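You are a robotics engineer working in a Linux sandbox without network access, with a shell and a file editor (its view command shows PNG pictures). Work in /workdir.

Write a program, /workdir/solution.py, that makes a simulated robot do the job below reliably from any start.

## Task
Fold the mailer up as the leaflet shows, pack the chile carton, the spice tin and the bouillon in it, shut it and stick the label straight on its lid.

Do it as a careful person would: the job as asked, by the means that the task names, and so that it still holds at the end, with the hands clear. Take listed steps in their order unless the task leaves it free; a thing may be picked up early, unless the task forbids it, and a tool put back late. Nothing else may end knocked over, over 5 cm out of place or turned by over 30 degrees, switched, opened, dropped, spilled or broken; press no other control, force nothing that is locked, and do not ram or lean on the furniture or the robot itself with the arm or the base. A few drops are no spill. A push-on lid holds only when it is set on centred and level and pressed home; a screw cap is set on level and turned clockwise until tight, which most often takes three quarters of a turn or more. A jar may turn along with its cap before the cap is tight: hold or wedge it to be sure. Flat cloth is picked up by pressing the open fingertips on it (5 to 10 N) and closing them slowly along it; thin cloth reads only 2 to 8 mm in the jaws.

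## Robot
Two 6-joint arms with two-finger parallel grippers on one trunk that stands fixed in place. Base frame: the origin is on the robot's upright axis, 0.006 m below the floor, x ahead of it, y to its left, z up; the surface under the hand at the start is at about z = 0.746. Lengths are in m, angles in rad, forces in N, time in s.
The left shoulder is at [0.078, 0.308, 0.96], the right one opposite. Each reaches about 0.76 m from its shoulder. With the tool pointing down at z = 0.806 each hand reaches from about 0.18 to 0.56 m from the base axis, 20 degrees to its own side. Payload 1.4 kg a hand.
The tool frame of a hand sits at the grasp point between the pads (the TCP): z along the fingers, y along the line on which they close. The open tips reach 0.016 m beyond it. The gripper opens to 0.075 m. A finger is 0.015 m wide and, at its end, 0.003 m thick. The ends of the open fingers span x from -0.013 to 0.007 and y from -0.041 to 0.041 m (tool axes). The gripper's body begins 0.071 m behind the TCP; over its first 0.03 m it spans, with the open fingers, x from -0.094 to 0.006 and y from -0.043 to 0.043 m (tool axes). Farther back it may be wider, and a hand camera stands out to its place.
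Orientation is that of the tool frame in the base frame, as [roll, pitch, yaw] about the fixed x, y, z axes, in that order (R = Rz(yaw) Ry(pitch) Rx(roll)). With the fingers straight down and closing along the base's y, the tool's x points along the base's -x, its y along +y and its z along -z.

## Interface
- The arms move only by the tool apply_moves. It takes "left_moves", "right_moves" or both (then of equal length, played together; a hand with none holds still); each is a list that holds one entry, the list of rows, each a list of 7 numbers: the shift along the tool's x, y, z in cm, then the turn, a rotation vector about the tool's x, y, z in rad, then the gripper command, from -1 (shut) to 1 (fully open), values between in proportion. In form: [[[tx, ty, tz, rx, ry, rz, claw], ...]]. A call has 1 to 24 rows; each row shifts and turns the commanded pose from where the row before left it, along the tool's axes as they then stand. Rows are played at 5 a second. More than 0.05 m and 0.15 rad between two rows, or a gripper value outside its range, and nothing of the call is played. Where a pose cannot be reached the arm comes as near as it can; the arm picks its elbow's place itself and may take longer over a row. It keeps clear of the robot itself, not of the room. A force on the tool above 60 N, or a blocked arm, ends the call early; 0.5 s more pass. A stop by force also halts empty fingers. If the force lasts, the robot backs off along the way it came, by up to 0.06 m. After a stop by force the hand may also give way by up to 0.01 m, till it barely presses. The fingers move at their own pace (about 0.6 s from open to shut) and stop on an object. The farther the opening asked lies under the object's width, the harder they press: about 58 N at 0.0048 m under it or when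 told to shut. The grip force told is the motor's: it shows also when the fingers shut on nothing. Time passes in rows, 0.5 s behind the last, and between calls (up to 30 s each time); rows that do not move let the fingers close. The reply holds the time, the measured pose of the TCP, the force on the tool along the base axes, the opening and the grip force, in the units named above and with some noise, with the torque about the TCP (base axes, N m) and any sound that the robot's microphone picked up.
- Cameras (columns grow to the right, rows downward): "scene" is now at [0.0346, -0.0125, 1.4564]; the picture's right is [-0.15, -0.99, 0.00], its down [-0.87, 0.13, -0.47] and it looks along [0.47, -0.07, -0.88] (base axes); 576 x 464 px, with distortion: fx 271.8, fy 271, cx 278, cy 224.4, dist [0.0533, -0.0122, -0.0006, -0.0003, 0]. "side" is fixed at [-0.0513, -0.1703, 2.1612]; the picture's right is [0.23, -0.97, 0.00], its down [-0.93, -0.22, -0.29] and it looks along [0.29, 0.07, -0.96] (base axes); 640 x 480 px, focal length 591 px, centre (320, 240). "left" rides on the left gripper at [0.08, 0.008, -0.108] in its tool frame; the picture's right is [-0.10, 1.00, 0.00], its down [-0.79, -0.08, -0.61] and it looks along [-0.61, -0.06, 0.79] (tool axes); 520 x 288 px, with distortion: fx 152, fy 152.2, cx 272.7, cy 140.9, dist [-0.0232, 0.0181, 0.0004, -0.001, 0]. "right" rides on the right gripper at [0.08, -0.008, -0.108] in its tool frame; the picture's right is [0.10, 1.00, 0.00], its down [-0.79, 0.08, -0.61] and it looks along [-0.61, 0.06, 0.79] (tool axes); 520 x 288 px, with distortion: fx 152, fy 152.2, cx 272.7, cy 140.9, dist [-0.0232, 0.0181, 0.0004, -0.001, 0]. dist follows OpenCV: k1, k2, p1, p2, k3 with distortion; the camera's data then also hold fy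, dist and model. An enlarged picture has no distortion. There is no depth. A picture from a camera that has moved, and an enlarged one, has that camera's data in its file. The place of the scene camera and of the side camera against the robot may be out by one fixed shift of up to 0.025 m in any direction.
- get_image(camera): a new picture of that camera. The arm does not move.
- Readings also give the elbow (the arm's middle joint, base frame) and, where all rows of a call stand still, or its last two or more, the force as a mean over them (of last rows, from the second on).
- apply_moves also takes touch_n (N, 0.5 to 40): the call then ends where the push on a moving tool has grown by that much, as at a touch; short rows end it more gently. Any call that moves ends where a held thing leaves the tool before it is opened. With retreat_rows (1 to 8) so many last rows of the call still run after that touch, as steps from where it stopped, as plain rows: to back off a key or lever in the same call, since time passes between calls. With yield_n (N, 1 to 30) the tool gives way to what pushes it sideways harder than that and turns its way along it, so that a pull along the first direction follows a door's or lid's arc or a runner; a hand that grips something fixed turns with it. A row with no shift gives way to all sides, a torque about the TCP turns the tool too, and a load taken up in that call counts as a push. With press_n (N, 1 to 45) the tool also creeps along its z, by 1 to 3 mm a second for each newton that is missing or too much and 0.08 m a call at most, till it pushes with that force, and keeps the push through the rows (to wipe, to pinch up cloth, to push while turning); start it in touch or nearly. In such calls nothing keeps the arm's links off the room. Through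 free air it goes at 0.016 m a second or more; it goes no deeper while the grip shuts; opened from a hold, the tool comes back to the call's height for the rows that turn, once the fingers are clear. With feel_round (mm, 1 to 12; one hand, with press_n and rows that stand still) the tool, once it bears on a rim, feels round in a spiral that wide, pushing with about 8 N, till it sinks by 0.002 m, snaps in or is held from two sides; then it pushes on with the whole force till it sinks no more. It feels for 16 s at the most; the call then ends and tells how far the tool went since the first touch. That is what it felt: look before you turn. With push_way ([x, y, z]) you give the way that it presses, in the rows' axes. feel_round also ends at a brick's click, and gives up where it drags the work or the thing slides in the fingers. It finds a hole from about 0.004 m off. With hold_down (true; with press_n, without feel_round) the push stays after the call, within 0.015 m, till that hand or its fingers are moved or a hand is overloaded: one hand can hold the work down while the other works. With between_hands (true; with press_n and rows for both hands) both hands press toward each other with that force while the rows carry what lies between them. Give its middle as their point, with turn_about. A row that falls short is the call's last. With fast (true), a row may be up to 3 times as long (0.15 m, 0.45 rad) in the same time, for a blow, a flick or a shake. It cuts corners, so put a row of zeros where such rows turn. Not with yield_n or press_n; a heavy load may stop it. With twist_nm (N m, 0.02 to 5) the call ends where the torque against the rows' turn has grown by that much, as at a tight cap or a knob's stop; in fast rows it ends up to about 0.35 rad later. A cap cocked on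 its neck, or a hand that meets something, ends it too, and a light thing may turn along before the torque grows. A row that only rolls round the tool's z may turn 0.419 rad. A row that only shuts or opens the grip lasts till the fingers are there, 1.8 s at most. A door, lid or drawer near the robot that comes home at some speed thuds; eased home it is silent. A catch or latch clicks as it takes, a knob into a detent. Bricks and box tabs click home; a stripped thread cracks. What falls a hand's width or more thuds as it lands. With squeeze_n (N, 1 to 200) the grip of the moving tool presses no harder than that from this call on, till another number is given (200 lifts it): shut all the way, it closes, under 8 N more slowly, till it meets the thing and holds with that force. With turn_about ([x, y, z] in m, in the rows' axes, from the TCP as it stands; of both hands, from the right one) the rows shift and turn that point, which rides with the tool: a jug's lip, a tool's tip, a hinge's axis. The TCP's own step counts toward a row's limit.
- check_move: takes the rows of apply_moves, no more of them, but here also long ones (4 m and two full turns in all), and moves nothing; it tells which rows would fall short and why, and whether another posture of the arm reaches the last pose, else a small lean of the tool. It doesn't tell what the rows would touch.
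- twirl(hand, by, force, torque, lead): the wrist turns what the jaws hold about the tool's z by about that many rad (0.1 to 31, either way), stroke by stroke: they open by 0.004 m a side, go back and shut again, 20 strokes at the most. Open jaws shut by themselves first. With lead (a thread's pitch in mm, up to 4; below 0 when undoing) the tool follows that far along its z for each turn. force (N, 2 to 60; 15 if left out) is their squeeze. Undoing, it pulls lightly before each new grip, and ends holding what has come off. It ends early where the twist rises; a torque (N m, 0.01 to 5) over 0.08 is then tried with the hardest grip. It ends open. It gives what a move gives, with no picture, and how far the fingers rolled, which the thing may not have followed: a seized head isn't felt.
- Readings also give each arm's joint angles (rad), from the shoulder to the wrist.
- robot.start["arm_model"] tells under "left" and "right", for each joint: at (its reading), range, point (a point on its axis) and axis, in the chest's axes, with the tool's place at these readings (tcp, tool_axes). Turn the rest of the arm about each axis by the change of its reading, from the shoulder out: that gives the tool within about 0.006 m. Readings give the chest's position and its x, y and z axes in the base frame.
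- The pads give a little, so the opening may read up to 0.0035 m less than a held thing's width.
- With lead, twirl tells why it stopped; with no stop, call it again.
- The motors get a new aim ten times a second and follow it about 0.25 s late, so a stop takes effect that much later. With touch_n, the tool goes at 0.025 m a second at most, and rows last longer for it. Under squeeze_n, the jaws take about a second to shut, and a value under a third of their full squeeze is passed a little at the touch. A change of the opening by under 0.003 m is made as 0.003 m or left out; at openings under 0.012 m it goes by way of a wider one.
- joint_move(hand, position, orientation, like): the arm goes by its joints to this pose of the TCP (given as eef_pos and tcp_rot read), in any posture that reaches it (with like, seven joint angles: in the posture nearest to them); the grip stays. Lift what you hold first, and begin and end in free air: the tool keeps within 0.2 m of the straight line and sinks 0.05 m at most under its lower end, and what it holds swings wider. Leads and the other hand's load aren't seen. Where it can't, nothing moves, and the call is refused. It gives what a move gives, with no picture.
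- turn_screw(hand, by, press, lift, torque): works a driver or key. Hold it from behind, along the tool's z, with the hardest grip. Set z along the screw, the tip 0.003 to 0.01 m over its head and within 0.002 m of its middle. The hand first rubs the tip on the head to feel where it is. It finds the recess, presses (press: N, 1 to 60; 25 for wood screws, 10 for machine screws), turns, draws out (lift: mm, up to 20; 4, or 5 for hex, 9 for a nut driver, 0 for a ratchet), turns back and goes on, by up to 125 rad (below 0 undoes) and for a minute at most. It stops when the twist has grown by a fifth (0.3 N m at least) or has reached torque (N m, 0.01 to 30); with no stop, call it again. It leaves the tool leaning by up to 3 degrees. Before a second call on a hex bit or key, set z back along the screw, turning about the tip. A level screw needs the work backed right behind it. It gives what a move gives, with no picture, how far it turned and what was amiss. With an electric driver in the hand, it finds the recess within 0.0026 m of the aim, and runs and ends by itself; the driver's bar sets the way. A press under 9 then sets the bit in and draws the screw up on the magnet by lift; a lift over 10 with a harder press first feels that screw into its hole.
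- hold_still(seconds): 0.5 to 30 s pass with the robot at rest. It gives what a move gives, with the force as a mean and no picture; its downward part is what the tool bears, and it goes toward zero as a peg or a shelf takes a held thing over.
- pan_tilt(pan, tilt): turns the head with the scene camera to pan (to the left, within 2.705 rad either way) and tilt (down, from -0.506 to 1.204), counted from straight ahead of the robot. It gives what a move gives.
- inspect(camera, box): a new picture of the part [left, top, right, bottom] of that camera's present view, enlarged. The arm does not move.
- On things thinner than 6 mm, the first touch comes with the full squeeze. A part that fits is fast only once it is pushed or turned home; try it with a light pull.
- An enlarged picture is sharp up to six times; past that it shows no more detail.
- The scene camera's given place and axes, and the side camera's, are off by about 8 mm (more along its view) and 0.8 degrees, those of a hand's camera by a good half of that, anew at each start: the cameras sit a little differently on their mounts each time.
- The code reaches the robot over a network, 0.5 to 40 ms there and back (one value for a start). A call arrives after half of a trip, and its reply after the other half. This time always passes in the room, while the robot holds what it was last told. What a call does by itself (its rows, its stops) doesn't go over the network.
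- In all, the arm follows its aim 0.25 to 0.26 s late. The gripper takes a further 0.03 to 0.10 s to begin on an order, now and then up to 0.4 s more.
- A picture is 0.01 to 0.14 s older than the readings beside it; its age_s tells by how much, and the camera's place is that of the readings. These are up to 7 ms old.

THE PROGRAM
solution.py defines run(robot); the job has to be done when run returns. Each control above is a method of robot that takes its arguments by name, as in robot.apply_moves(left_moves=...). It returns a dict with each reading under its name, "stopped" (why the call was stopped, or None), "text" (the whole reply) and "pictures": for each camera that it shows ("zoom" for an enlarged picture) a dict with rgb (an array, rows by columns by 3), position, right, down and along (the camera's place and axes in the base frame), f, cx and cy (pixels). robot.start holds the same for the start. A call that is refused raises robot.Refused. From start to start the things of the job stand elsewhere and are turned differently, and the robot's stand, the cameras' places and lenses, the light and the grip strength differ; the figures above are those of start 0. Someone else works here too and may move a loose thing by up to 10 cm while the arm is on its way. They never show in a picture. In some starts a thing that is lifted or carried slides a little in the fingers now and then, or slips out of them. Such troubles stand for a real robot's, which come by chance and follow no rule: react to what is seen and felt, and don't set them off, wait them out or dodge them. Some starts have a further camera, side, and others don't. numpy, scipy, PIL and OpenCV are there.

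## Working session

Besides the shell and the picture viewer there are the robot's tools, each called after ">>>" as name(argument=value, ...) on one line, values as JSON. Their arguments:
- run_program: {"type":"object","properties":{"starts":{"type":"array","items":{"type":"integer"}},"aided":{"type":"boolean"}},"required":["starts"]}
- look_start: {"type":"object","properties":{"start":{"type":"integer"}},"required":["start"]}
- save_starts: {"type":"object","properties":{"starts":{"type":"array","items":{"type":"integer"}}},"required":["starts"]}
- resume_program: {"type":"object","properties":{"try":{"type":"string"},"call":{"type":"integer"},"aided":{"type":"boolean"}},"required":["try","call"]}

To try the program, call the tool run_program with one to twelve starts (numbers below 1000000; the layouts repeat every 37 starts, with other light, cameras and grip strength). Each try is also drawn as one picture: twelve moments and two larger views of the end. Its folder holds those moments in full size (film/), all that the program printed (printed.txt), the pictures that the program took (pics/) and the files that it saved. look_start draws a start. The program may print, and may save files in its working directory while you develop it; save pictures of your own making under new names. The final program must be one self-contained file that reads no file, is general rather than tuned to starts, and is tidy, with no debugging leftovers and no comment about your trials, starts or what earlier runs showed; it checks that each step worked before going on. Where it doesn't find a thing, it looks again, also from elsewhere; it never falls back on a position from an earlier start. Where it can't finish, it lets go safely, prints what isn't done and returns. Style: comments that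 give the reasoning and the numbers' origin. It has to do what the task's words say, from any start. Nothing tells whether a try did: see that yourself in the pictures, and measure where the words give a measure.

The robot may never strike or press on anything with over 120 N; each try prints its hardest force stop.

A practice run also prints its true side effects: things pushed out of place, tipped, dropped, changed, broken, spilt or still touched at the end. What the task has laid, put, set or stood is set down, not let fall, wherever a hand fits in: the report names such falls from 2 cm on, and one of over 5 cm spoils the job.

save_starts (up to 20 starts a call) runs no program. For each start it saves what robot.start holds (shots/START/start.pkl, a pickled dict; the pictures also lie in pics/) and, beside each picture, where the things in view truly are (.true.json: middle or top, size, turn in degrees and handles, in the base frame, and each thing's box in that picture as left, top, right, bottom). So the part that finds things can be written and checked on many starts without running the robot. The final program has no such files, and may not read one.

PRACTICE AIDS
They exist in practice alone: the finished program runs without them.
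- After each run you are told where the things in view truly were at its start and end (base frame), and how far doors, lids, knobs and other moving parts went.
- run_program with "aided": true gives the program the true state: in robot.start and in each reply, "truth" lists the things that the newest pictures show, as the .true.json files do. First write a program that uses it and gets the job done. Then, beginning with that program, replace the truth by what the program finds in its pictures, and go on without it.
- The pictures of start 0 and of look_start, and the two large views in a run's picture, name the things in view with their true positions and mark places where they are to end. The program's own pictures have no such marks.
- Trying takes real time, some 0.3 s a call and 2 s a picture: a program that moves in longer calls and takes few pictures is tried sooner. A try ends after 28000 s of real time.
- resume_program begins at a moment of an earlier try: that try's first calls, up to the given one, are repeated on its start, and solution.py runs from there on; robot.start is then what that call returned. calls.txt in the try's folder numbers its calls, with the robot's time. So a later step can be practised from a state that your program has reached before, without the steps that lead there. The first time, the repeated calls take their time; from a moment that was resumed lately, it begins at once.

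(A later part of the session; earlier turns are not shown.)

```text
truly, parts that move: mailer left front ear turns from 90 (shut) to 0 (open) degrees: -0 at the start, -22.7 to 167.8 on the way, 89.6 at the end; mailer left outer wall turns from 90 (shut) to 0 (open) degrees: 0 at the start, 0 to 90.4 on the way, 89.6 at the end; mailer left wall top turns from 90 (shut) to 0 (open) degrees: 0 at the start, 0 to 98.7 on the way, 81.5 at the end; mailer left inner wall turns from 90 (shut) to 0 (open) degrees: 0 at the start, 0 to 109.8 on the way, 97.8 at the end; mailer front wall turns from 90 (shut) to 0 (open) degrees: 0 at the start, 0 to 144.5 on the way, 89.3 at the end; mailer left back ear turns from 90 (shut) to 0 (open) degrees: 0 at the start, -19.5 to 153.6 on the way, 89.6 at the end; mailer right front ear turns from 90 (shut) to 0 (open) degrees: -0 at the start, -22.7 to 170.5 on the way, 89.6 at the end; mailer right wall top turns from 90 (shut) to 0 (open) degrees: 0 at the start, 0 to 95.3 on the way, 79.5 at the end
While trying to fold the front wall: the finger has run ahead and may have slipped off.

start 1009: the program ran to its end; ended at 1784 s after 986 calls; force stops 0; side effects: none; picture: runs/109_start1009/film.png
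truly, at the start (base frame, m): mailer middle [0.479, -0.002, 0.749], turned 151.0 degrees; chile carton middle [0.345, 0.25, 0.757], turned -41.0 degrees; mailer inside top [0.477, -0.005, 0.751], turned 151.0 degrees; spice tin middle [0.669, 0.293, 0.756], turned 4.0 degrees; bouillon middle [0.217, -0.362, 0.756], turned 109.0 degrees; label middle [0.385, -0.408, 0.823], turned -105.0 degrees; mailer right lid wing middle [0.282, -0.116, 0.749], turned to 0.0 degrees (shut 90.0, open 0.0); mailer lid middle [0.384, -0.172, 0.749], turned to 0.0 degrees (shut 90.0, open 0.0); mailer right back ear middle [0.319, -0.023, 0.749], turned to 0.0 degrees (shut 90.0, open 0.0); mailer back wall middle [0.431, -0.088, 0.749], turned to -0.0 degrees (shut 90.0, open 0.0); mailer tuck flap middle [0.339, -0.253, 0.749], turned to -0.0 degrees (shut 90.0, open 0.0); mailer right outer wall middle [0.361, 0.064, 0.749], turned to 0.0 degrees (shut 90.0, open 0.0); mailer right wall top middle [0.331, 0.081, 0.749], turned to 0.0 degrees (shut 90.0, open 0.0); mailer left lid wing middle [0.484, -0.229, 0.749], turned to 0.0 degrees (shut 90.0, open 0.0); mailer right inner wall middle [0.301, 0.098, 0.749], turned to 0.0 degrees (shut 90.0, open 0.0); mailer left back ear middle [0.545, -0.15, 0.749], turned to 0.0 degrees (shut 90.0, open 0.0)
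truly, at the end (base frame, m): mailer middle [0.377, 0.042, 0.749], turned -90.0 degrees; chile carton middle [0.377, 0.092, 0.76], turned 0.0 degrees; mailer inside top [0.381, 0.042, 0.751], turned -90.0 degrees; spice tin middle [0.381, 0.04, 0.759], turned 0.0 degrees; bouillon middle [0.386, -0.016, 0.759], turned -179.0 degrees; label middle [0.381, 0.021, 0.812], turned -90.0 degrees; label feeder middle [0.417, -0.417, 0.785], turned -105.0 degrees; mailer left wall top middle [0.377, 0.142, 0.813], turned to 82.0 degrees (shut 90.0, open 0.0); mailer left front ear middle [0.34, 0.142, 0.78], turned to 89.6 degrees (shut 90.0, open 0.0); mailer left outer wall middle [0.377, 0.146, 0.781], turned to 89.6 degrees (shut 90.0, open 0.0); mailer left inner wall middle [0.377, 0.138, 0.782], turned to 97.3 degrees (shut 90.0, open 0.0); mailer left lid wing middle [0.377, 0.134, 0.787], turned to 90.9 degrees (shut 90.0, open 0.0); mailer left back ear middle [0.413, 0.142, 0.779], turned to 89.6 degrees (shut 90.0, open 0.0); mailer right wall top middle [0.378, -0.058, 0.813], turned to 79.8 degrees (shut 90.0, open 0.0); mailer right front ear middle [0.341, -0.058, 0.78], turned to 89.6 degrees (shut 90.0, open 0.0); mailer lid middle [0.378, 0.042, 0.81], turned to 91.2 degrees (shut 90.0, open 0.0)
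truly, parts that move: mailer right lid wing turns from 90 (shut) to 0 (open) degrees: 0 at the start, 0 to 155.3 on the way, 92 at the end; mailer lid turns from 90 (shut) to 0 (open) degrees: 0 at the start, -7.5 to 91.4 on the way, 91.2 at the end; mailer right back ear turns from 90 (shut) to 0 (open) degrees: 0 at the start, -14 to 145.3 on the way, 89.6 at the end; mailer back wall turns from 90 (shut) to 0 (open) degrees: -0 at the start, -0 to 142.6 on the way, 90.9 at the end; mailer tuck flap turns from 90 (shut) to 0 (open) degrees: -0 at the start, -0.4 to 129.3 on the way, 88.4 at the end; mailer right outer wall turns from 90 (shut) to 0 (open) degrees: 0 at the start, -0.1 to 90.5 on the way, 89.7 at the end; mailer right wall top turns from 90 (shut) to 0 (open) degrees: 0 at the start, 0 to 97.8 on the way, 79.8 at the end; mailer left lid wing turns from 90 (shut) to 0 (open) degrees: 0 at the start, 0 to 153.5 on the way, 90.9 at the end
While trying to fold the front wall: the finger has run ahead and may have slipped off.
While trying to pack the bouillon: stopped in row 6 (right hand): the held thing left the tool; the commanded pose is now the measured one.
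While trying to pack the bouillon: out of reach.

start 1012: the program ran to its end; ended at 1661 s after 896 calls; force stops 0; side effects: none; picture: runs/109_start1012/film.png
truly, at the start (base frame, m): mailer middle [0.395, -0.139, 0.751], turned -71.0 degrees; chile carton middle [0.371, 0.175, 0.759], turned 69.0 degrees; mailer inside top [0.399, -0.137, 0.753], turned -71.0 degrees; spice tin middle [0.559, 0.202, 0.758], turned -110.0 degrees; bouillon middle [0.22, -0.5, 0.758], turned -68.0 degrees; label middle [0.411, -0.495, 0.825], turned -74.0 degrees; mailer right front ear middle [0.346, -0.293, 0.751], turned to -0.0 degrees (shut 90.0, open 0.0); mailer left front ear middle [0.262, -0.047, 0.751], turned to -0.0 degrees (shut 90.0, open 0.0); mailer left wall top middle [0.34, 0.022, 0.751], turned to 0.0 degrees (shut 90.0, open 0.0); mailer left inner wall middle [0.329, 0.054, 0.751], turned to 0.0 degrees (shut 90.0, open 0.0); mailer front wall middle [0.303, -0.17, 0.751], turned to 0.0 degrees (shut 90.0, open 0.0); mailer left outer wall middle [0.351, -0.011, 0.751], turned to 0.0 degrees (shut 90.0, open 0.0); mailer right outer wall middle [0.439, -0.266, 0.751], turned to 0.0 degrees (shut 90.0, open 0.0); mailer right wall top middle [0.451, -0.299, 0.751], turned to 0.0 degrees (shut 90.0, open 0.0); mailer right inner wall middle [0.462, -0.332, 0.751], turned to 0.0 degrees (shut 90.0, open 0.0); mailer left back ear middle [0.445, 0.016, 0.751], turned to 0.0 degrees (shut 90.0, open 0.0)
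truly, at the end (base frame, m): mailer middle [0.387, 0.011, 0.751], turned -67.0 degrees; chile carton middle [0.38, 0.067, 0.762], turned -162.0 degrees; mailer inside top [0.391, 0.012, 0.753], turned -67.0 degrees; spice tin middle [0.399, 0.018, 0.761], turned -162.0 degrees; bouillon middle [0.413, -0.038, 0.761], turned 21.0 degrees; label middle [0.393, -0.009, 0.814], turned -68.0 degrees; label feeder middle [0.443, -0.486, 0.787], turned -74.0 degrees; mailer left wall top middle [0.349, 0.103, 0.815], turned to 81.9 degrees (shut 90.0, open 0.0); mailer right front ear middle [0.392, -0.096, 0.782], turned to 89.6 degrees (shut 90.0, open 0.0); mailer right wall top middle [0.426, -0.082, 0.815], turned to 81.3 degrees (shut 90.0, open 0.0); mailer left outer wall middle [0.348, 0.106, 0.783], turned to 89.6 degrees (shut 90.0, open 0.0); mailer left back ear middle [0.382, 0.117, 0.781], turned to 89.6 degrees (shut 90.0, open 0.0); mailer left inner wall middle [0.35, 0.1, 0.784], turned to 97.4 degrees (shut 90.0, open 0.0); mailer left lid wing middle [0.352, 0.095, 0.788], turned to 92.1 degrees (shut 90.0, open 0.0); mailer left front ear middle [0.315, 0.089, 0.782], turned to 89.6 degrees (shut 90.0, open 0.0); mailer right outer wall middle [0.427, -0.085, 0.783], turned to 89.6 degrees (shut 90.0, open 0.0)
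truly, parts that move: mailer right front ear turns from 90 (shut) to 0 (open) degrees: -0 at the start, -21.9 to 164.6 on the way, 89.6 at the end; mailer left front ear turns from 90 (shut) to 0 (open) degrees: -0 at the start, -21.9 to 163.3 on the way, 89.6 at the end; mailer left wall top turns from 90 (shut) to 0 (open) degrees: 0 at the start, 0 to 98.9 on the way, 81.9 at the end; mailer left inner wall turns from 90 (shut) to 0 (open) degrees: 0 at the start, 0 to 110.1 on the way, 97.4 at the end; mailer front wall turns from 90 (shut) to 0 (open) degrees: 0 at the start, 0 to 144.2 on the way, 89.2 at the end; mailer left outer wall turns from 90 (shut) to 0 (open) degrees: 0 at the start, 0 to 90.4 on the way, 89.6 at the end; mailer right outer wall turns from 90 (shut) to 0 (open) degrees: 0 at the start, -0.1 to 90.7 on the way, 89.6 at the end; mailer right wall top turns from 90 (shut) to 0 (open) degrees: 0 at the start, 0 to 98.4 on the way, 81.3 at the end
While trying to move the spice tin out of the way: the spice tin has moved.
While trying to move the spice tin out of the way: the spice tin has moved.

start 1015: the program ran to its end; ended at 1393 s after 723 calls; force stops 0; side effects: none; picture: runs/109_start1015/film.png
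truly, at the start (base frame, m): mailer middle [0.371, 0.105, 0.735], turned -95.0 degrees; chile carton middle [0.435, 0.419, 0.743], turned -131.0 degrees; mailer inside top [0.375, 0.104, 0.737], turned -95.0 degrees; spice tin middle [0.624, 0.307, 0.742], turned 166.0 degrees; bouillon middle [0.426, -0.318, 0.742], turned 159.0 degrees; label middle [0.573, -0.254, 0.809], turned -108.0 degrees; mailer front wall middle [0.273, 0.113, 0.735], turned to 0.0 degrees (shut 90.0, open 0.0); mailer right front ear middle [0.263, -0.016, 0.735], turned to -0.0 degrees (shut 90.0, open 0.0); mailer left front ear middle [0.285, 0.242, 0.735], turned to -0.0 degrees (shut 90.0, open 0.0); mailer right inner wall middle [0.354, -0.099, 0.735], turned to 0.0 degrees (shut 90.0, open 0.0); mailer right wall top middle [0.356, -0.065, 0.735], turned to 0.0 degrees (shut 90.0, open 0.0); mailer right outer wall middle [0.359, -0.03, 0.735], turned to 0.0 degrees (shut 90.0, open 0.0); mailer left outer wall middle [0.382, 0.239, 0.735], turned to 0.0 degrees (shut 90.0, open 0.0); mailer left wall top middle [0.385, 0.274, 0.735], turned to 0.0 degrees (shut 90.0, open 0.0); mailer left inner wall middle [0.388, 0.308, 0.735], turned to 0.0 degrees (shut 90.0, open 0.0); mailer back wall middle [0.469, 0.096, 0.735], turned to -0.0 degrees (shut 90.0, open 0.0)
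truly, at the end (base frame, m): mailer middle [0.402, 0.028, 0.735], turned -87.0 degrees; chile carton middle [0.407, 0.081, 0.746], turned -179.0 degrees; mailer inside top [0.406, 0.028, 0.737], turned -87.0 degrees; spice tin middle [0.414, 0.03, 0.745], turned -179.0 degrees; bouillon middle [0.412, -0.029, 0.745], turned -177.0 degrees; label middle [0.404, 0.006, 0.798], turned -88.0 degrees; mailer left wall top middle [0.398, 0.128, 0.799], turned to 81.6 degrees (shut 90.0, open 0.0); mailer left front ear middle [0.361, 0.126, 0.766], turned to 89.6 degrees (shut 90.0, open 0.0); mailer left outer wall middle [0.397, 0.131, 0.767], turned to 89.6 degrees (shut 90.0, open 0.0); mailer left inner wall middle [0.398, 0.124, 0.768], turned to 97.7 degrees (shut 90.0, open 0.0); mailer left lid wing middle [0.398, 0.119, 0.772], turned to 90.8 degrees (shut 90.0, open 0.0); mailer left back ear middle [0.434, 0.129, 0.765], turned to 89.6 degrees (shut 90.0, open 0.0); mailer right wall top middle [0.407, -0.072, 0.799], turned to 80.8 degrees (shut 90.0, open 0.0); mailer right front ear middle [0.37, -0.074, 0.766], turned to 89.6 degrees (shut 90.0, open 0.0); mailer right outer wall middle [0.407, -0.076, 0.767], turned to 89.6 degrees (shut 90.0, open 0.0); mailer right inner wall middle [0.406, -0.069, 0.768], turned to 98.5 degrees (shut 90.0, open 0.0)
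truly, parts that move: mailer front wall turns from 90 (shut) to 0 (open) degrees: 0 at the start, 0 to 143.9 on the way, 89.3 at the end; mailer right front ear turns from 90 (shut) to 0 (open) degrees: -0 at the start, -20.9 to 160.6 on the way, 89.6 at the end; mailer left front ear turns from 90 (shut) to 0 (open) degrees: -0 at the start, -20.9 to 167.5 on the way, 89.6 at the end; mailer right inner wall turns from 90 (shut) to 0 (open) degrees: 0 at the start, 0 to 109.3 on the way, 98.5 at the end; mailer right wall top turns from 90 (shut) to 0 (open) degrees: 0 at the start, 0 to 97.9 on the way, 80.8 at the end; mailer right outer wall turns from 90 (shut) to 0 (open) degrees: 0 at the start, -0.1 to 90.5 on the way, 89.6 at the end; mailer left outer wall turns from 90 (shut) to 0 (open) degrees: 0 at the start, -0.3 to 90.4 on the way, 89.6 at the end; mailer left wall top turns from 90 (shut) to 0 (open) degrees: 0 at the start, 0 to 98.2 on the way, 81.6 at the end
While trying to fold the front wall: the finger has run ahead and may have slipped off.

start 1018: the program ran to its end; ended at 1508 s after 792 calls; force stops 0; side effects: none; picture: runs/109_start1018/film.png
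truly, at the start (base frame, m): mailer middle [0.323, 0.05, 0.733], turned -109.0 degrees; chile carton middle [0.702, 0.245, 0.741], turned 44.0 degrees; mailer inside top [0.327, 0.049, 0.735], turned -109.0 degrees; spice tin middle [0.459, 0.337, 0.74], turned -64.0 degrees; bouillon middle [0.259, -0.247, 0.74], turned 8.0 degrees; label middle [0.449, -0.305, 0.807], turned -80.0 degrees; mailer left outer wall middle [0.368, 0.177, 0.733], turned to 0.0 degrees (shut 90.0, open 0.0); mailer left wall top middle [0.38, 0.21, 0.733], turned to 0.0 degrees (shut 90.0, open 0.0); mailer left inner wall middle [0.391, 0.242, 0.733], turned to 0.0 degrees (shut 90.0, open 0.0); mailer left front ear middle [0.275, 0.205, 0.733], turned to -0.0 degrees (shut 90.0, open 0.0); mailer left back ear middle [0.458, 0.14, 0.733], turned to 0.0 degrees (shut 90.0, open 0.0); mailer right wall top middle [0.266, -0.11, 0.733], turned to 0.0 degrees (shut 90.0, open 0.0); mailer right outer wall middle [0.278, -0.077, 0.733], turned to 0.0 degrees (shut 90.0, open 0.0); mailer right back ear middle [0.371, -0.105, 0.733], turned to 0.0 degrees (shut 90.0, open 0.0); mailer right inner wall middle [0.255, -0.143, 0.733], turned to 0.0 degrees (shut 90.0, open 0.0); mailer front wall middle [0.231, 0.083, 0.733], turned to 0.0 degrees (shut 90.0, open 0.0)
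truly, at the end (base frame, m): mailer middle [0.385, 0.025, 0.733], turned -87.0 degrees; chile carton middle [0.394, 0.074, 0.744], turned -1.0 degrees; mailer inside top [0.389, 0.026, 0.735], turned -87.0 degrees; spice tin middle [0.397, 0.024, 0.743], turned -1.0 degrees; bouillon middle [0.395, -0.031, 0.743], turned 3.0 degrees; label middle [0.39, 0.008, 0.796], turned -88.0 degrees; label feeder middle [0.481, -0.299, 0.769], turned -80.0 degrees; mailer left wall top middle [0.38, 0.126, 0.797], turned to 81.4 degrees (shut 90.0, open 0.0); mailer left front ear middle [0.344, 0.124, 0.764], turned to 89.6 degrees (shut 90.0, open 0.0); mailer left outer wall middle [0.38, 0.129, 0.765], turned to 89.6 degrees (shut 90.0, open 0.0); mailer left inner wall middle [0.38, 0.122, 0.766], turned to 97.8 degrees (shut 90.0, open 0.0); mailer left lid wing middle [0.381, 0.117, 0.77], turned to 90.6 degrees (shut 90.0, open 0.0); mailer right wall top middle [0.391, -0.075, 0.797], turned to 80.6 degrees (shut 90.0, open 0.0); mailer left back ear middle [0.416, 0.127, 0.763], turned to 89.6 degrees (shut 90.0, open 0.0); mailer right front ear middle [0.354, -0.076, 0.764], turned to 89.6 degrees (shut 90.0, open 0.0); mailer right outer wall middle [0.391, -0.078, 0.765], turned to 89.6 degrees (shut 90.0, open 0.0)
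truly, parts that move: mailer left outer wall turns from 90 (shut) to 0 (open) degrees: 0 at the start, -0.1 to 90.4 on the way, 89.6 at the end; mailer left wall top turns from 90 (shut) to 0 (open) degrees: 0 at the start, 0 to 99 on the way, 81.4 at the end; mailer left inner wall turns from 90 (shut) to 0 (open) degrees: 0 at the start, 0 to 109.1 on the way, 97.8 at the end; mailer left front ear turns from 90 (shut) to 0 (open) degrees: -0 at the start, -19.7 to 161.2 on the way, 89.6 at the end; mailer left back ear turns from 90 (shut) to 0 (open) degrees: 0 at the start, -24.1 to 154 on the way, 89.6 at the end; mailer right wall top turns from 90 (shut) to 0 (open) degrees: 0 at the start, 0 to 97.8 on the way, 80.6 at the end; mailer right outer wall turns from 90 (shut) to 0 (open) degrees: 0 at the start, -0.1 to 90.3 on the way, 89.6 at the end; mailer right back ear turns from 90 (shut) to 0 (open) degrees: 0 at the start, -24.1 to 154.9 on the way, 89.6 at the end
While trying to fold the front wall: the finger has run ahead and may have slipped off.
While trying to pack the spice tin: stopped in row 5 (left hand): the held thing left the tool; the commanded pose is now the measured one.

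start 1021: the program ran to its end; ended at 1861 s after 948 calls; force stops 0; side effects: none; picture: runs/109_start1021/film.png
truly, at the start (base frame, m): mailer middle [0.413, 0.104, 0.733], turned -90.0 degrees; chile carton middle [0.481, 0.43, 0.74], turned -169.0 degrees; mailer inside top [0.417, 0.104, 0.734], turned -90.0 degrees; spice tin middle [0.258, 0.355, 0.74], turned -70.0 degrees; bouillon middle [0.316, -0.109, 0.739], turned 106.0 degrees; label middle [0.464, -0.331, 0.807], turned -73.0 degrees; mailer right front ear middle [0.317, -0.026, 0.733], turned to -0.0 degrees (shut 90.0, open 0.0); mailer right outer wall middle [0.413, -0.031, 0.733], turned to 0.0 degrees (shut 90.0, open 0.0); mailer front wall middle [0.315, 0.103, 0.733], turned to 0.0 degrees (shut 90.0, open 0.0); mailer right wall top middle [0.414, -0.066, 0.733], turned to 0.0 degrees (shut 90.0, open 0.0); mailer right inner wall middle [0.414, -0.101, 0.733], turned to 0.0 degrees (shut 90.0, open 0.0); mailer left front ear middle [0.316, 0.233, 0.733], turned to -0.0 degrees (shut 90.0, open 0.0); mailer left outer wall middle [0.413, 0.239, 0.733], turned to 0.0 degrees (shut 90.0, open 0.0); mailer right back ear middle [0.51, -0.026, 0.733], turned to 0.0 degrees (shut 90.0, open 0.0); mailer left wall top middle [0.413, 0.273, 0.733], turned to 0.0 degrees (shut 90.0, open 0.0); mailer left inner wall middle [0.413, 0.308, 0.733], turned to 0.0 degrees (shut 90.0, open 0.0)
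truly, at the end (base frame, m): mailer middle [0.4, 0.001, 0.733], turned -93.0 degrees; chile carton middle [0.417, 0.056, 0.743], turned 176.0 degrees; mailer inside top [0.404, 0.001, 0.734], turned -93.0 degrees; spice tin middle [0.419, 0.005, 0.743], turned 176.0 degrees; bouillon middle [0.414, -0.056, 0.742], turned -4.0 degrees; label middle [0.403, -0.019, 0.796], turned -93.0 degrees; label feeder middle [0.496, -0.322, 0.769], turned -73.0 degrees; mailer left wall top middle [0.406, 0.101, 0.797], turned to 79.8 degrees (shut 90.0, open 0.0); mailer right wall top middle [0.395, -0.099, 0.797], turned to 79.7 degrees (shut 90.0, open 0.0); mailer left front ear middle [0.369, 0.103, 0.764], turned to 89.6 degrees (shut 90.0, open 0.0); mailer left outer wall middle [0.406, 0.105, 0.765], turned to 89.7 degrees (shut 90.0, open 0.0); mailer right front ear middle [0.358, -0.097, 0.764], turned to 89.6 degrees (shut 90.0, open 0.0); mailer left inner wall middle [0.405, 0.097, 0.766], turned to 99.5 degrees (shut 90.0, open 0.0); mailer left lid wing middle [0.405, 0.093, 0.77], turned to 89.1 degrees (shut 90.0, open 0.0); mailer right outer wall middle [0.394, -0.102, 0.765], turned to 89.7 degrees (shut 90.0, open 0.0); mailer right inner wall middle [0.395, -0.095, 0.766], turned to 99.5 degrees (shut 90.0, open 0.0)
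truly, parts that move: mailer right front ear turns from 90 (shut) to 0 (open) degrees: -0 at the start, -14.3 to 170.6 on the way, 89.6 at the end; mailer right outer wall turns from 90 (shut) to 0 (open) degrees: 0 at the start, -0.1 to 90.6 on the way, 89.7 at the end; mailer front wall turns from 90 (shut) to 0 (open) degrees: 0 at the start, 0 to 141.7 on the way, 89.3 at the end; mailer right wall top turns from 90 (shut) to 0 (open) degrees: 0 at the start, 0 to 98.5 on the way, 79.7 at the end; mailer right inner wall turns from 90 (shut) to 0 (open) degrees: 0 at the start, 0 to 109.9 on the way, 99.5 at the end; mailer left front ear turns from 90 (shut) to 0 (open) degrees: -0 at the start, -14.3 to 170.7 on the way, 89.6 at the end; mailer left outer wall turns from 90 (shut) to 0 (open) degrees: 0 at the start, 0 to 90.4 on the way, 89.7 at the end; mailer right back ear turns from 90 (shut) to 0 (open) degrees: 0 at the start, -11.2 to 126.1 on the way, 89.6 at the end
While trying to fold the front wall: the finger has run ahead and may have slipped off.
While trying to fold the front wall: the finger has run ahead and may have slipped off.
While trying to pack the chile carton: the chile carton has moved.
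While trying to pack the spice tin: the spice tin has moved.

start 1024: the program ran to its end; ended at 1423 s after 758 calls; force stops 0; side effects: none; picture: runs/109_start1024/film.png
truly, at the start (base frame, m): mailer middle [0.301, 0.156, 0.737], turned -76.0 degrees; chile carton middle [0.51, 0.419, 0.744], turned 38.0 degrees; mailer inside top [0.305, 0.157, 0.738], turned -76.0 degrees; spice tin middle [0.313, 0.478, 0.744], turned 11.0 degrees; bouillon middle [0.412, -0.332, 0.743], turned -95.0 degrees; label middle [0.545, -0.155, 0.81], turned -40.0 degrees; mailer left outer wall middle [0.27, 0.287, 0.737], turned to 0.0 degrees (shut 90.0, open 0.0); mailer left back ear middle [0.365, 0.305, 0.737], turned to 0.0 degrees (shut 90.0, open 0.0); mailer left wall top middle [0.262, 0.321, 0.737], turned to 0.0 degrees (shut 90.0, open 0.0); mailer back wall middle [0.397, 0.179, 0.737], turned to -0.0 degrees (shut 90.0, open 0.0); mailer left inner wall middle [0.254, 0.354, 0.737], turned to 0.0 degrees (shut 90.0, open 0.0); mailer left front ear middle [0.177, 0.259, 0.737], turned to -0.0 degrees (shut 90.0, open 0.0); mailer front wall middle [0.206, 0.133, 0.737], turned to 0.0 degrees (shut 90.0, open 0.0); mailer left lid wing middle [0.465, 0.314, 0.737], turned to 0.0 degrees (shut 90.0, open 0.0); mailer lid middle [0.491, 0.201, 0.737], turned to -0.0 degrees (shut 90.0, open 0.0); mailer right outer wall middle [0.333, 0.025, 0.737], turned to 0.0 degrees (shut 90.0, open 0.0)
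truly, at the end (base frame, m): mailer middle [0.39, 0.043, 0.737], turned -95.0 degrees; chile carton middle [0.399, 0.099, 0.747], turned -5.0 degrees; mailer inside top [0.394, 0.043, 0.738], turned -95.0 degrees; spice tin middle [0.392, 0.045, 0.747], turned -2.0 degrees; bouillon middle [0.398, -0.018, 0.746], turned -5.0 degrees; label middle [0.39, 0.026, 0.799], turned -95.0 degrees; mailer left wall top middle [0.398, 0.143, 0.8], turned to 80.5 degrees (shut 90.0, open 0.0); mailer left front ear middle [0.361, 0.146, 0.767], turned to 89.6 degrees (shut 90.0, open 0.0); mailer left outer wall middle [0.398, 0.146, 0.768], turned to 89.6 degrees (shut 90.0, open 0.0); mailer left inner wall middle [0.398, 0.139, 0.77], turned to 98.7 degrees (shut 90.0, open 0.0); mailer left lid wing middle [0.398, 0.135, 0.774], turned to 89.9 degrees (shut 90.0, open 0.0); mailer left back ear middle [0.434, 0.14, 0.767], turned to 89.6 degrees (shut 90.0, open 0.0); mailer right wall top middle [0.382, -0.057, 0.8], turned to 79.8 degrees (shut 90.0, open 0.0); mailer right front ear middle [0.345, -0.054, 0.767], turned to 89.6 degrees (shut 90.0, open 0.0); mailer right outer wall middle [0.381, -0.06, 0.769], turned to 89.6 degrees (shut 90.0, open 0.0); mailer front wall middle [0.323, 0.048, 0.768], turned to 89.7 degrees (shut 90.0, open 0.0)
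truly, parts that move: mailer left outer wall turns from 90 (shut) to 0 (open) degrees: 0 at the start, -0.1 to 90.3 on the way, 89.6 at the end; mailer left back ear turns from 90 (shut) to 0 (open) degrees: 0 at the start, -18.7 to 154.8 on the way, 89.6 at the end; mailer left wall top turns from 90 (shut) to 0 (open) degrees: 0 at the start, 0 to 98.2 on the way, 80.5 at the end; mailer back wall turns from 90 (shut) to 0 (open) degrees: -0 at the start, -0 to 98.2 on the way, 90.7 at the end; mailer left inner wall turns from 90 (shut) to 0 (open) degrees: 0 at the start, 0 to 108.4 on the way, 98.7 at the end; mailer left front ear turns from 90 (shut) to 0 (open) degrees: -0 at the start, -27.9 to 169.2 on the way, 89.6 at the end; mailer front wall turns from 90 (shut) to 0 (open) degrees: 0 at the start, 0 to 146.5 on the way, 89.7 at the end; mailer left lid wing turns from 90 (shut) to 0 (open) degrees: 0 at the start, 0 to 154.5 on the way, 89.9 at the end

start 1027: the program ran to its end; ended at 1584 s after 855 calls; force stops 0; side effects: none; picture: runs/109_start1027/film.png
truly, at the start (base frame, m): mailer middle [0.306, -0.034, 0.732], turned -51.0 degrees; chile carton middle [0.315, 0.368, 0.739], turned 85.0 degrees; mailer inside top [0.309, -0.031, 0.733], turned -51.0 degrees; spice tin middle [0.229, 0.258, 0.739], turned 162.0 degrees; bouillon middle [0.24, -0.261, 0.738], turned -97.0 degrees; label middle [0.425, -0.355, 0.806], turned -48.0 degrees; mailer right front ear middle [0.312, -0.196, 0.732], turned to -0.0 degrees (shut 90.0, open 0.0); mailer right outer wall middle [0.391, -0.139, 0.732], turned to 0.0 degrees (shut 90.0, open 0.0); mailer right wall top middle [0.413, -0.166, 0.732], turned to 0.0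 degrees (shut 90.0, open 0.0); mailer right inner wall middle [0.434, -0.193, 0.732], turned to 0.0 degrees (shut 90.0, open 0.0); mailer left back ear middle [0.3, 0.128, 0.732], turned to 0.0 degrees (shut 90.0, open 0.0); label feeder middle [0.449, -0.333, 0.768], turned -48.0 degrees; mailer left outer wall middle [0.222, 0.071, 0.732], turned to 0.0 degrees (shut 90.0, open 0.0); mailer left lid wing middle [0.386, 0.179, 0.732], turned to 0.0 degrees (shut 90.0, open 0.0); mailer left wall top middle [0.2, 0.098, 0.732], turned to 0.0 degrees (shut 90.0, open 0.0); mailer back wall middle [0.383, 0.028, 0.732], turned to -0.0 degrees (shut 90.0, open 0.0)
truly, at the end (base frame, m): mailer middle [0.4, 0.017, 0.732], turned -73.0 degrees; chile carton middle [0.392, 0.071, 0.742], turned 15.0 degrees; mailer inside top [0.404, 0.018, 0.733], turned -73.0 degrees; spice tin middle [0.405, 0.018, 0.742], turned -165.0 degrees; bouillon middle [0.422, -0.03, 0.741], turned -170.0 degrees; label middle [0.411, -0.005, 0.795], turned -73.0 degrees; label feeder middle [0.449, -0.333, 0.768], turned -48.0 degrees; mailer left wall top middle [0.371, 0.113, 0.796], turned to 80.1 degrees (shut 90.0, open 0.0); mailer left outer wall middle [0.37, 0.116, 0.764], turned to 89.6 degrees (shut 90.0, open 0.0); mailer left inner wall middle [0.372, 0.109, 0.765], turned to 99.2 degrees (shut 90.0, open 0.0); mailer left back ear middle [0.406, 0.123, 0.762], turned to 89.6 degrees (shut 90.0, open 0.0); mailer left lid wing middle [0.373, 0.104, 0.769], turned to 90.9 degrees (shut 90.0, open 0.0); mailer right front ear middle [0.393, -0.09, 0.763], turned to 89.6 degrees (shut 90.0, open 0.0); mailer right wall top middle [0.428, -0.079, 0.796], turned to 80.9 degrees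 (shut 90.0, open 0.0); mailer right outer wall middle [0.429, -0.083, 0.764], turned to 89.6 degrees (shut 90.0, open 0.0); mailer right inner wall middle [0.427, -0.076, 0.765], turned to 98.3 degrees (shut 90.0, open 0.0)
truly, parts that move: mailer right front ear turns from 90 (shut) to 0 (open) degrees: -0 at the start, -15 to 158.8 on the way, 89.6 at the end; mailer right outer wall turns from 90 (shut) to 0 (open) degrees: 0 at the start, -0.1 to 90.4 on the way, 89.6 at the end; mailer right wall top turns from 90 (shut) to 0 (open) degrees: 0 at the start, 0 to 97.7 on the way, 80.9 at the end; mailer right inner wall turns from 90 (shut) to 0 (open) degrees: 0 at the start, 0 to 110.5 on the way, 98.3 at the end; mailer left back ear turns from 90 (shut) to 0 (open) degrees: 0 at the start, -21.5 to 155.7 on the way, 89.6 at the end; mailer left outer wall turns from 90 (shut) to 0 (open) degrees: 0 at the start, 0 to 90.4 on the way, 89.6 at the end; mailer left lid wing turns from 90 (shut) to 0 (open) degrees: 0 at the start, 0 to 153.7 on the way, 90.9 at the end; mailer left wall top turns from 90 (shut) to 0 (open) degrees: 0 at the start, 0 to 98.2 on the way, 80.1 at the end
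While trying to move the spice tin out of the way: the spice tin has moved.
While trying to fold the front wall: the finger has run ahead and may have slipped off.
While trying to pack the spice tin: the spice tin has moved.

start 1030: the program ran to its end; ended at 1471 s after 773 calls; force stops 0; side effects: none; picture: runs/109_start1030/film.png
truly, at the start (base frame, m): mailer middle [0.431, -0.006, 0.738], turned -78.0 degrees; chile carton middle [0.421, 0.431, 0.745], turned -58.0 degrees; mailer inside top [0.435, -0.005, 0.739], turned -78.0 degrees; spice tin middle [0.374, 0.313, 0.745], turned -20.0 degrees; bouillon middle [0.228, -0.37, 0.744], turned -90.0 degrees; label middle [0.389, -0.405, 0.811], turned -94.0 degrees; mailer right front ear middle [0.362, -0.152, 0.738], turned to -0.0 degrees (shut 90.0, open 0.0); mailer front wall middle [0.335, -0.025, 0.738], turned to 0.0 degrees (shut 90.0, open 0.0); mailer left front ear middle [0.31, 0.102, 0.738], turned to -0.0 degrees (shut 90.0, open 0.0); mailer right outer wall middle [0.458, -0.138, 0.738], turned to 0.0 degrees (shut 90.0, open 0.0); mailer right wall top middle [0.465, -0.172, 0.738], turned to 0.0 degrees (shut 90.0, open 0.0); mailer left inner wall middle [0.39, 0.194, 0.738], turned to 0.0 degrees (shut 90.0, open 0.0); mailer left wall top middle [0.397, 0.161, 0.738], turned to 0.0 degrees (shut 90.0, open 0.0); mailer left outer wall middle [0.404, 0.126, 0.738], turned to 0.0 degrees (shut 90.0, open 0.0); mailer right inner wall middle [0.472, -0.206, 0.738], turned to 0.0 degrees (shut 90.0, open 0.0); mailer left back ear middle [0.5, 0.141, 0.738], turned to 0.0 degrees (shut 90.0, open 0.0)
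truly, at the end (base frame, m): mailer middle [0.392, -0.017, 0.738], turned -93.0 degrees; chile carton middle [0.398, 0.038, 0.748], turned 175.0 degrees; mailer inside top [0.396, -0.017, 0.739], turned -93.0 degrees; spice tin middle [0.394, -0.017, 0.748], turned -6.0 degrees; label middle [0.39, -0.042, 0.8], turned -94.0 degrees; label feeder middle [0.422, -0.408, 0.774], turned -94.0 degrees; mailer right wall top middle [0.387, -0.117, 0.802], turned to 79.8 degrees (shut 90.0, open 0.0); mailer right front ear middle [0.35, -0.115, 0.768], turned to 89.6 degrees (shut 90.0, open 0.0); mailer left wall top middle [0.397, 0.083, 0.801], turned to 81.1 degrees (shut 90.0, open 0.0); mailer right outer wall middle [0.387, -0.12, 0.77], turned to 89.6 degrees (shut 90.0, open 0.0); mailer right inner wall middle [0.387, -0.113, 0.771], turned to 99.4 degrees (shut 90.0, open 0.0); mailer left front ear middle [0.36, 0.085, 0.768], turned to 89.6 degrees (shut 90.0, open 0.0); mailer right lid wing middle [0.387, -0.107, 0.775], turned to 93.7 degrees (shut 90.0, open 0.0); mailer left outer wall middle [0.397, 0.087, 0.77], turned to 89.6 degrees (shut 90.0, open 0.0); mailer left inner wall middle [0.397, 0.08, 0.771], turned to 98.1 degrees (shut 90.0, open 0.0); mailer right back ear middle [0.423, -0.118, 0.768], turned to 89.6 degrees (shut 90.0, open 0.0)
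truly, parts that move: mailer right front ear turns from 90 (shut) to 0 (open) degrees: -0 at the start, -23 to 162 on the way, 89.6 at the end; mailer front wall turns from 90 (shut) to 0 (open) degrees: 0 at the start, 0 to 144.6 on the way, 89.5 at the end; mailer left front ear turns from 90 (shut) to 0 (open) degrees: -0 at the start, -23 to 158.6 on the way, 89.6 at the end; mailer right outer wall turns from 90 (shut) to 0 (open) degrees: 0 at the start, -0.1 to 90.4 on the way, 89.6 at the end; mailer right wall top turns from 90 (shut) to 0 (open) degrees: 0 at the start, 0 to 97.8 on the way, 79.8 at the end; mailer left inner wall turns from 90 (shut) to 0 (open) degrees: 0 at the start, 0 to 110.4 on the way, 98.1 at the end; mailer left wall top turns from 90 (shut) to 0 (open) degrees: 0 at the start, 0 to 98.2 on the way, 81.1 at the end; mailer left outer wall turns from 90 (shut) to 0 (open) degrees: 0 at the start, -0.2 to 90.4 on the way, 89.6 at the end
While trying to fold the front wall: the finger has run ahead and may have slipped off.

start 1033: the program ran to its end; ended at 1605 s after 851 calls; force stops 0; side effects: none; picture: runs/109_start1033/film.png
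truly, at the start (base frame, m): mailer middle [0.271, 0.0, 0.736], turned -124.0 degrees; chile carton middle [0.261, 0.404, 0.744], turned 169.0 degrees; mailer inside top [0.274, -0.002, 0.738], turned -124.0 degrees; spice tin middle [0.36, 0.296, 0.743], turned 112.0 degrees; bouillon middle [0.281, -0.265, 0.743], turned -102.0 degrees; label middle [0.424, -0.329, 0.81], turned -126.0 degrees; mailer back wall middle [0.353, -0.055, 0.736], turned to -0.0 degrees (shut 90.0, open 0.0); mailer right back ear middle [0.279, -0.162, 0.736], turned to 0.0 degrees (shut 90.0, open 0.0); mailer lid middle [0.433, -0.108, 0.736], turned to -0.0 degrees (shut 90.0, open 0.0); mailer right outer wall middle [0.196, -0.112, 0.736], turned to 0.0 degrees (shut 90.0, open 0.0); mailer right lid wing middle [0.37, -0.205, 0.736], turned to 0.0 degrees (shut 90.0, open 0.0); mailer right wall top middle [0.177, -0.141, 0.736], turned to 0.0 degrees (shut 90.0, open 0.0); mailer left front ear middle [0.263, 0.161, 0.736], turned to -0.0 degrees (shut 90.0, open 0.0); mailer left back ear middle [0.424, 0.054, 0.736], turned to 0.0 degrees (shut 90.0, open 0.0); mailer right inner wall middle [0.158, -0.17, 0.736], turned to 0.0 degrees (shut 90.0, open 0.0); mailer left outer wall middle [0.346, 0.112, 0.736], turned to 0.0 degrees (shut 90.0, open 0.0)
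truly, at the end (base frame, m): mailer middle [0.394, -0.009, 0.736], turned -84.0 degrees; chile carton middle [0.391, 0.048, 0.747], turned -176.0 degrees; mailer inside top [0.398, -0.008, 0.738], turned -84.0 degrees; spice tin middle [0.408, -0.005, 0.746], turned -179.0 degrees; label middle [0.395, -0.03, 0.799], turned -84.0 degrees; label feeder middle [0.451, -0.349, 0.772], turned -126.0 degrees; mailer right wall top middle [0.404, -0.108, 0.8], turned to 80.2 degrees (shut 90.0, open 0.0); mailer left wall top middle [0.384, 0.091, 0.8], turned to 83.0 degrees (shut 90.0, open 0.0); mailer right outer wall middle [0.405, -0.112, 0.768], turned to 89.6 degrees (shut 90.0, open 0.0); mailer right inner wall middle [0.404, -0.104, 0.77], turned to 99.1 degrees (shut 90.0, open 0.0); mailer right lid wing middle [0.404, -0.1, 0.774], turned to 89.8 degrees (shut 90.0, open 0.0); mailer left front ear middle [0.348, 0.087, 0.767], turned to 89.6 degrees (shut 90.0, open 0.0); mailer left outer wall middle [0.384, 0.094, 0.768], turned to 89.6 degrees (shut 90.0, open 0.0); mailer left inner wall middle [0.385, 0.087, 0.769], turned to 96.3 degrees (shut 90.0, open 0.0); mailer left lid wing middle [0.385, 0.083, 0.774], turned to 90.3 degrees (shut 90.0, open 0.0); mailer right back ear middle [0.44, -0.105, 0.766], turned to 89.6 degrees (shut 90.0, open 0.0)
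truly, parts that move: mailer back wall turns from 90 (shut) to 0 (open) degrees: -0 at the start, -0 to 142.2 on the way, 90.7 at the end; mailer right back ear turns from 90 (shut) to 0 (open) degrees: 0 at the start, -13 to 155.1 on the way, 89.6 at the end; mailer lid turns from 90 (shut) to 0 (open) degrees: -0 at the start, -12.7 to 91.5 on the way, 91.4 at the end; mailer right outer wall turns from 90 (shut) to 0 (open) degrees: 0 at the start, -0.1 to 90.5 on the way, 89.6 at the end; mailer right lid wing turns from 90 (shut) to 0 (open) degrees: 0 at the start, 0 to 151.9 on the way, 89.8 at the end; mailer right wall top turns from 90 (shut) to 0 (open) degrees: 0 at the start, 0 to 98.2 on the way, 80.2 at the end; mailer left front ear turns from 90 (shut) to 0 (open) degrees: -0 at the start, -26.4 to 164.6 on the way, 89.6 at the end; mailer left back ear turns from 90 (shut) to 0 (open) degrees: 0 at the start, -13 to 153.2 on the way, 89.6 at the end
While trying to move the spice tin out of the way: stopped in row 5 (left hand): the held thing left the tool; the commanded pose is now the measured one.
The label has stayed on the feeder.
```

```bash
cd /workdir; ls runs | tail -15; ls runs/109_start1030 runs/109_start1030/film | head -40; ls runs/109_start1030/pics | wc -l
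```

```text
108_start181
108_start218
108_start255
109_start1000
109_start1003
109_start1006
109_start1009
109_start1012
109_start1015
109_start1018
109_start1021
109_start1024
109_start1027
109_start1030
109_start1033
runs/109_start1030:
calls.txt
film
film.png
pics
printed.txt
solution.py

runs/109_start1030/film:
00_0s.png
01_35s.png
02_87s.png
03_130s.png
04_198s.png
05_312s.png
06_474s.png
07_603s.png
08_750s.png
09_978s.png
10_1213s.png
11_1471s.png
520
```

```bash
cd /workdir; cat runs/109_start1030/printed.txt; echo ------; cat runs/109_start1033/printed.txt
```

```text
While trying to fold the front wall: the finger has run ahead and may have slipped off.
------
While trying to move the spice tin out of the way: stopped in row 5 (left hand): the held thing left the tool; the commanded pose is now the measured one.
The label has stayed on the feeder.
```

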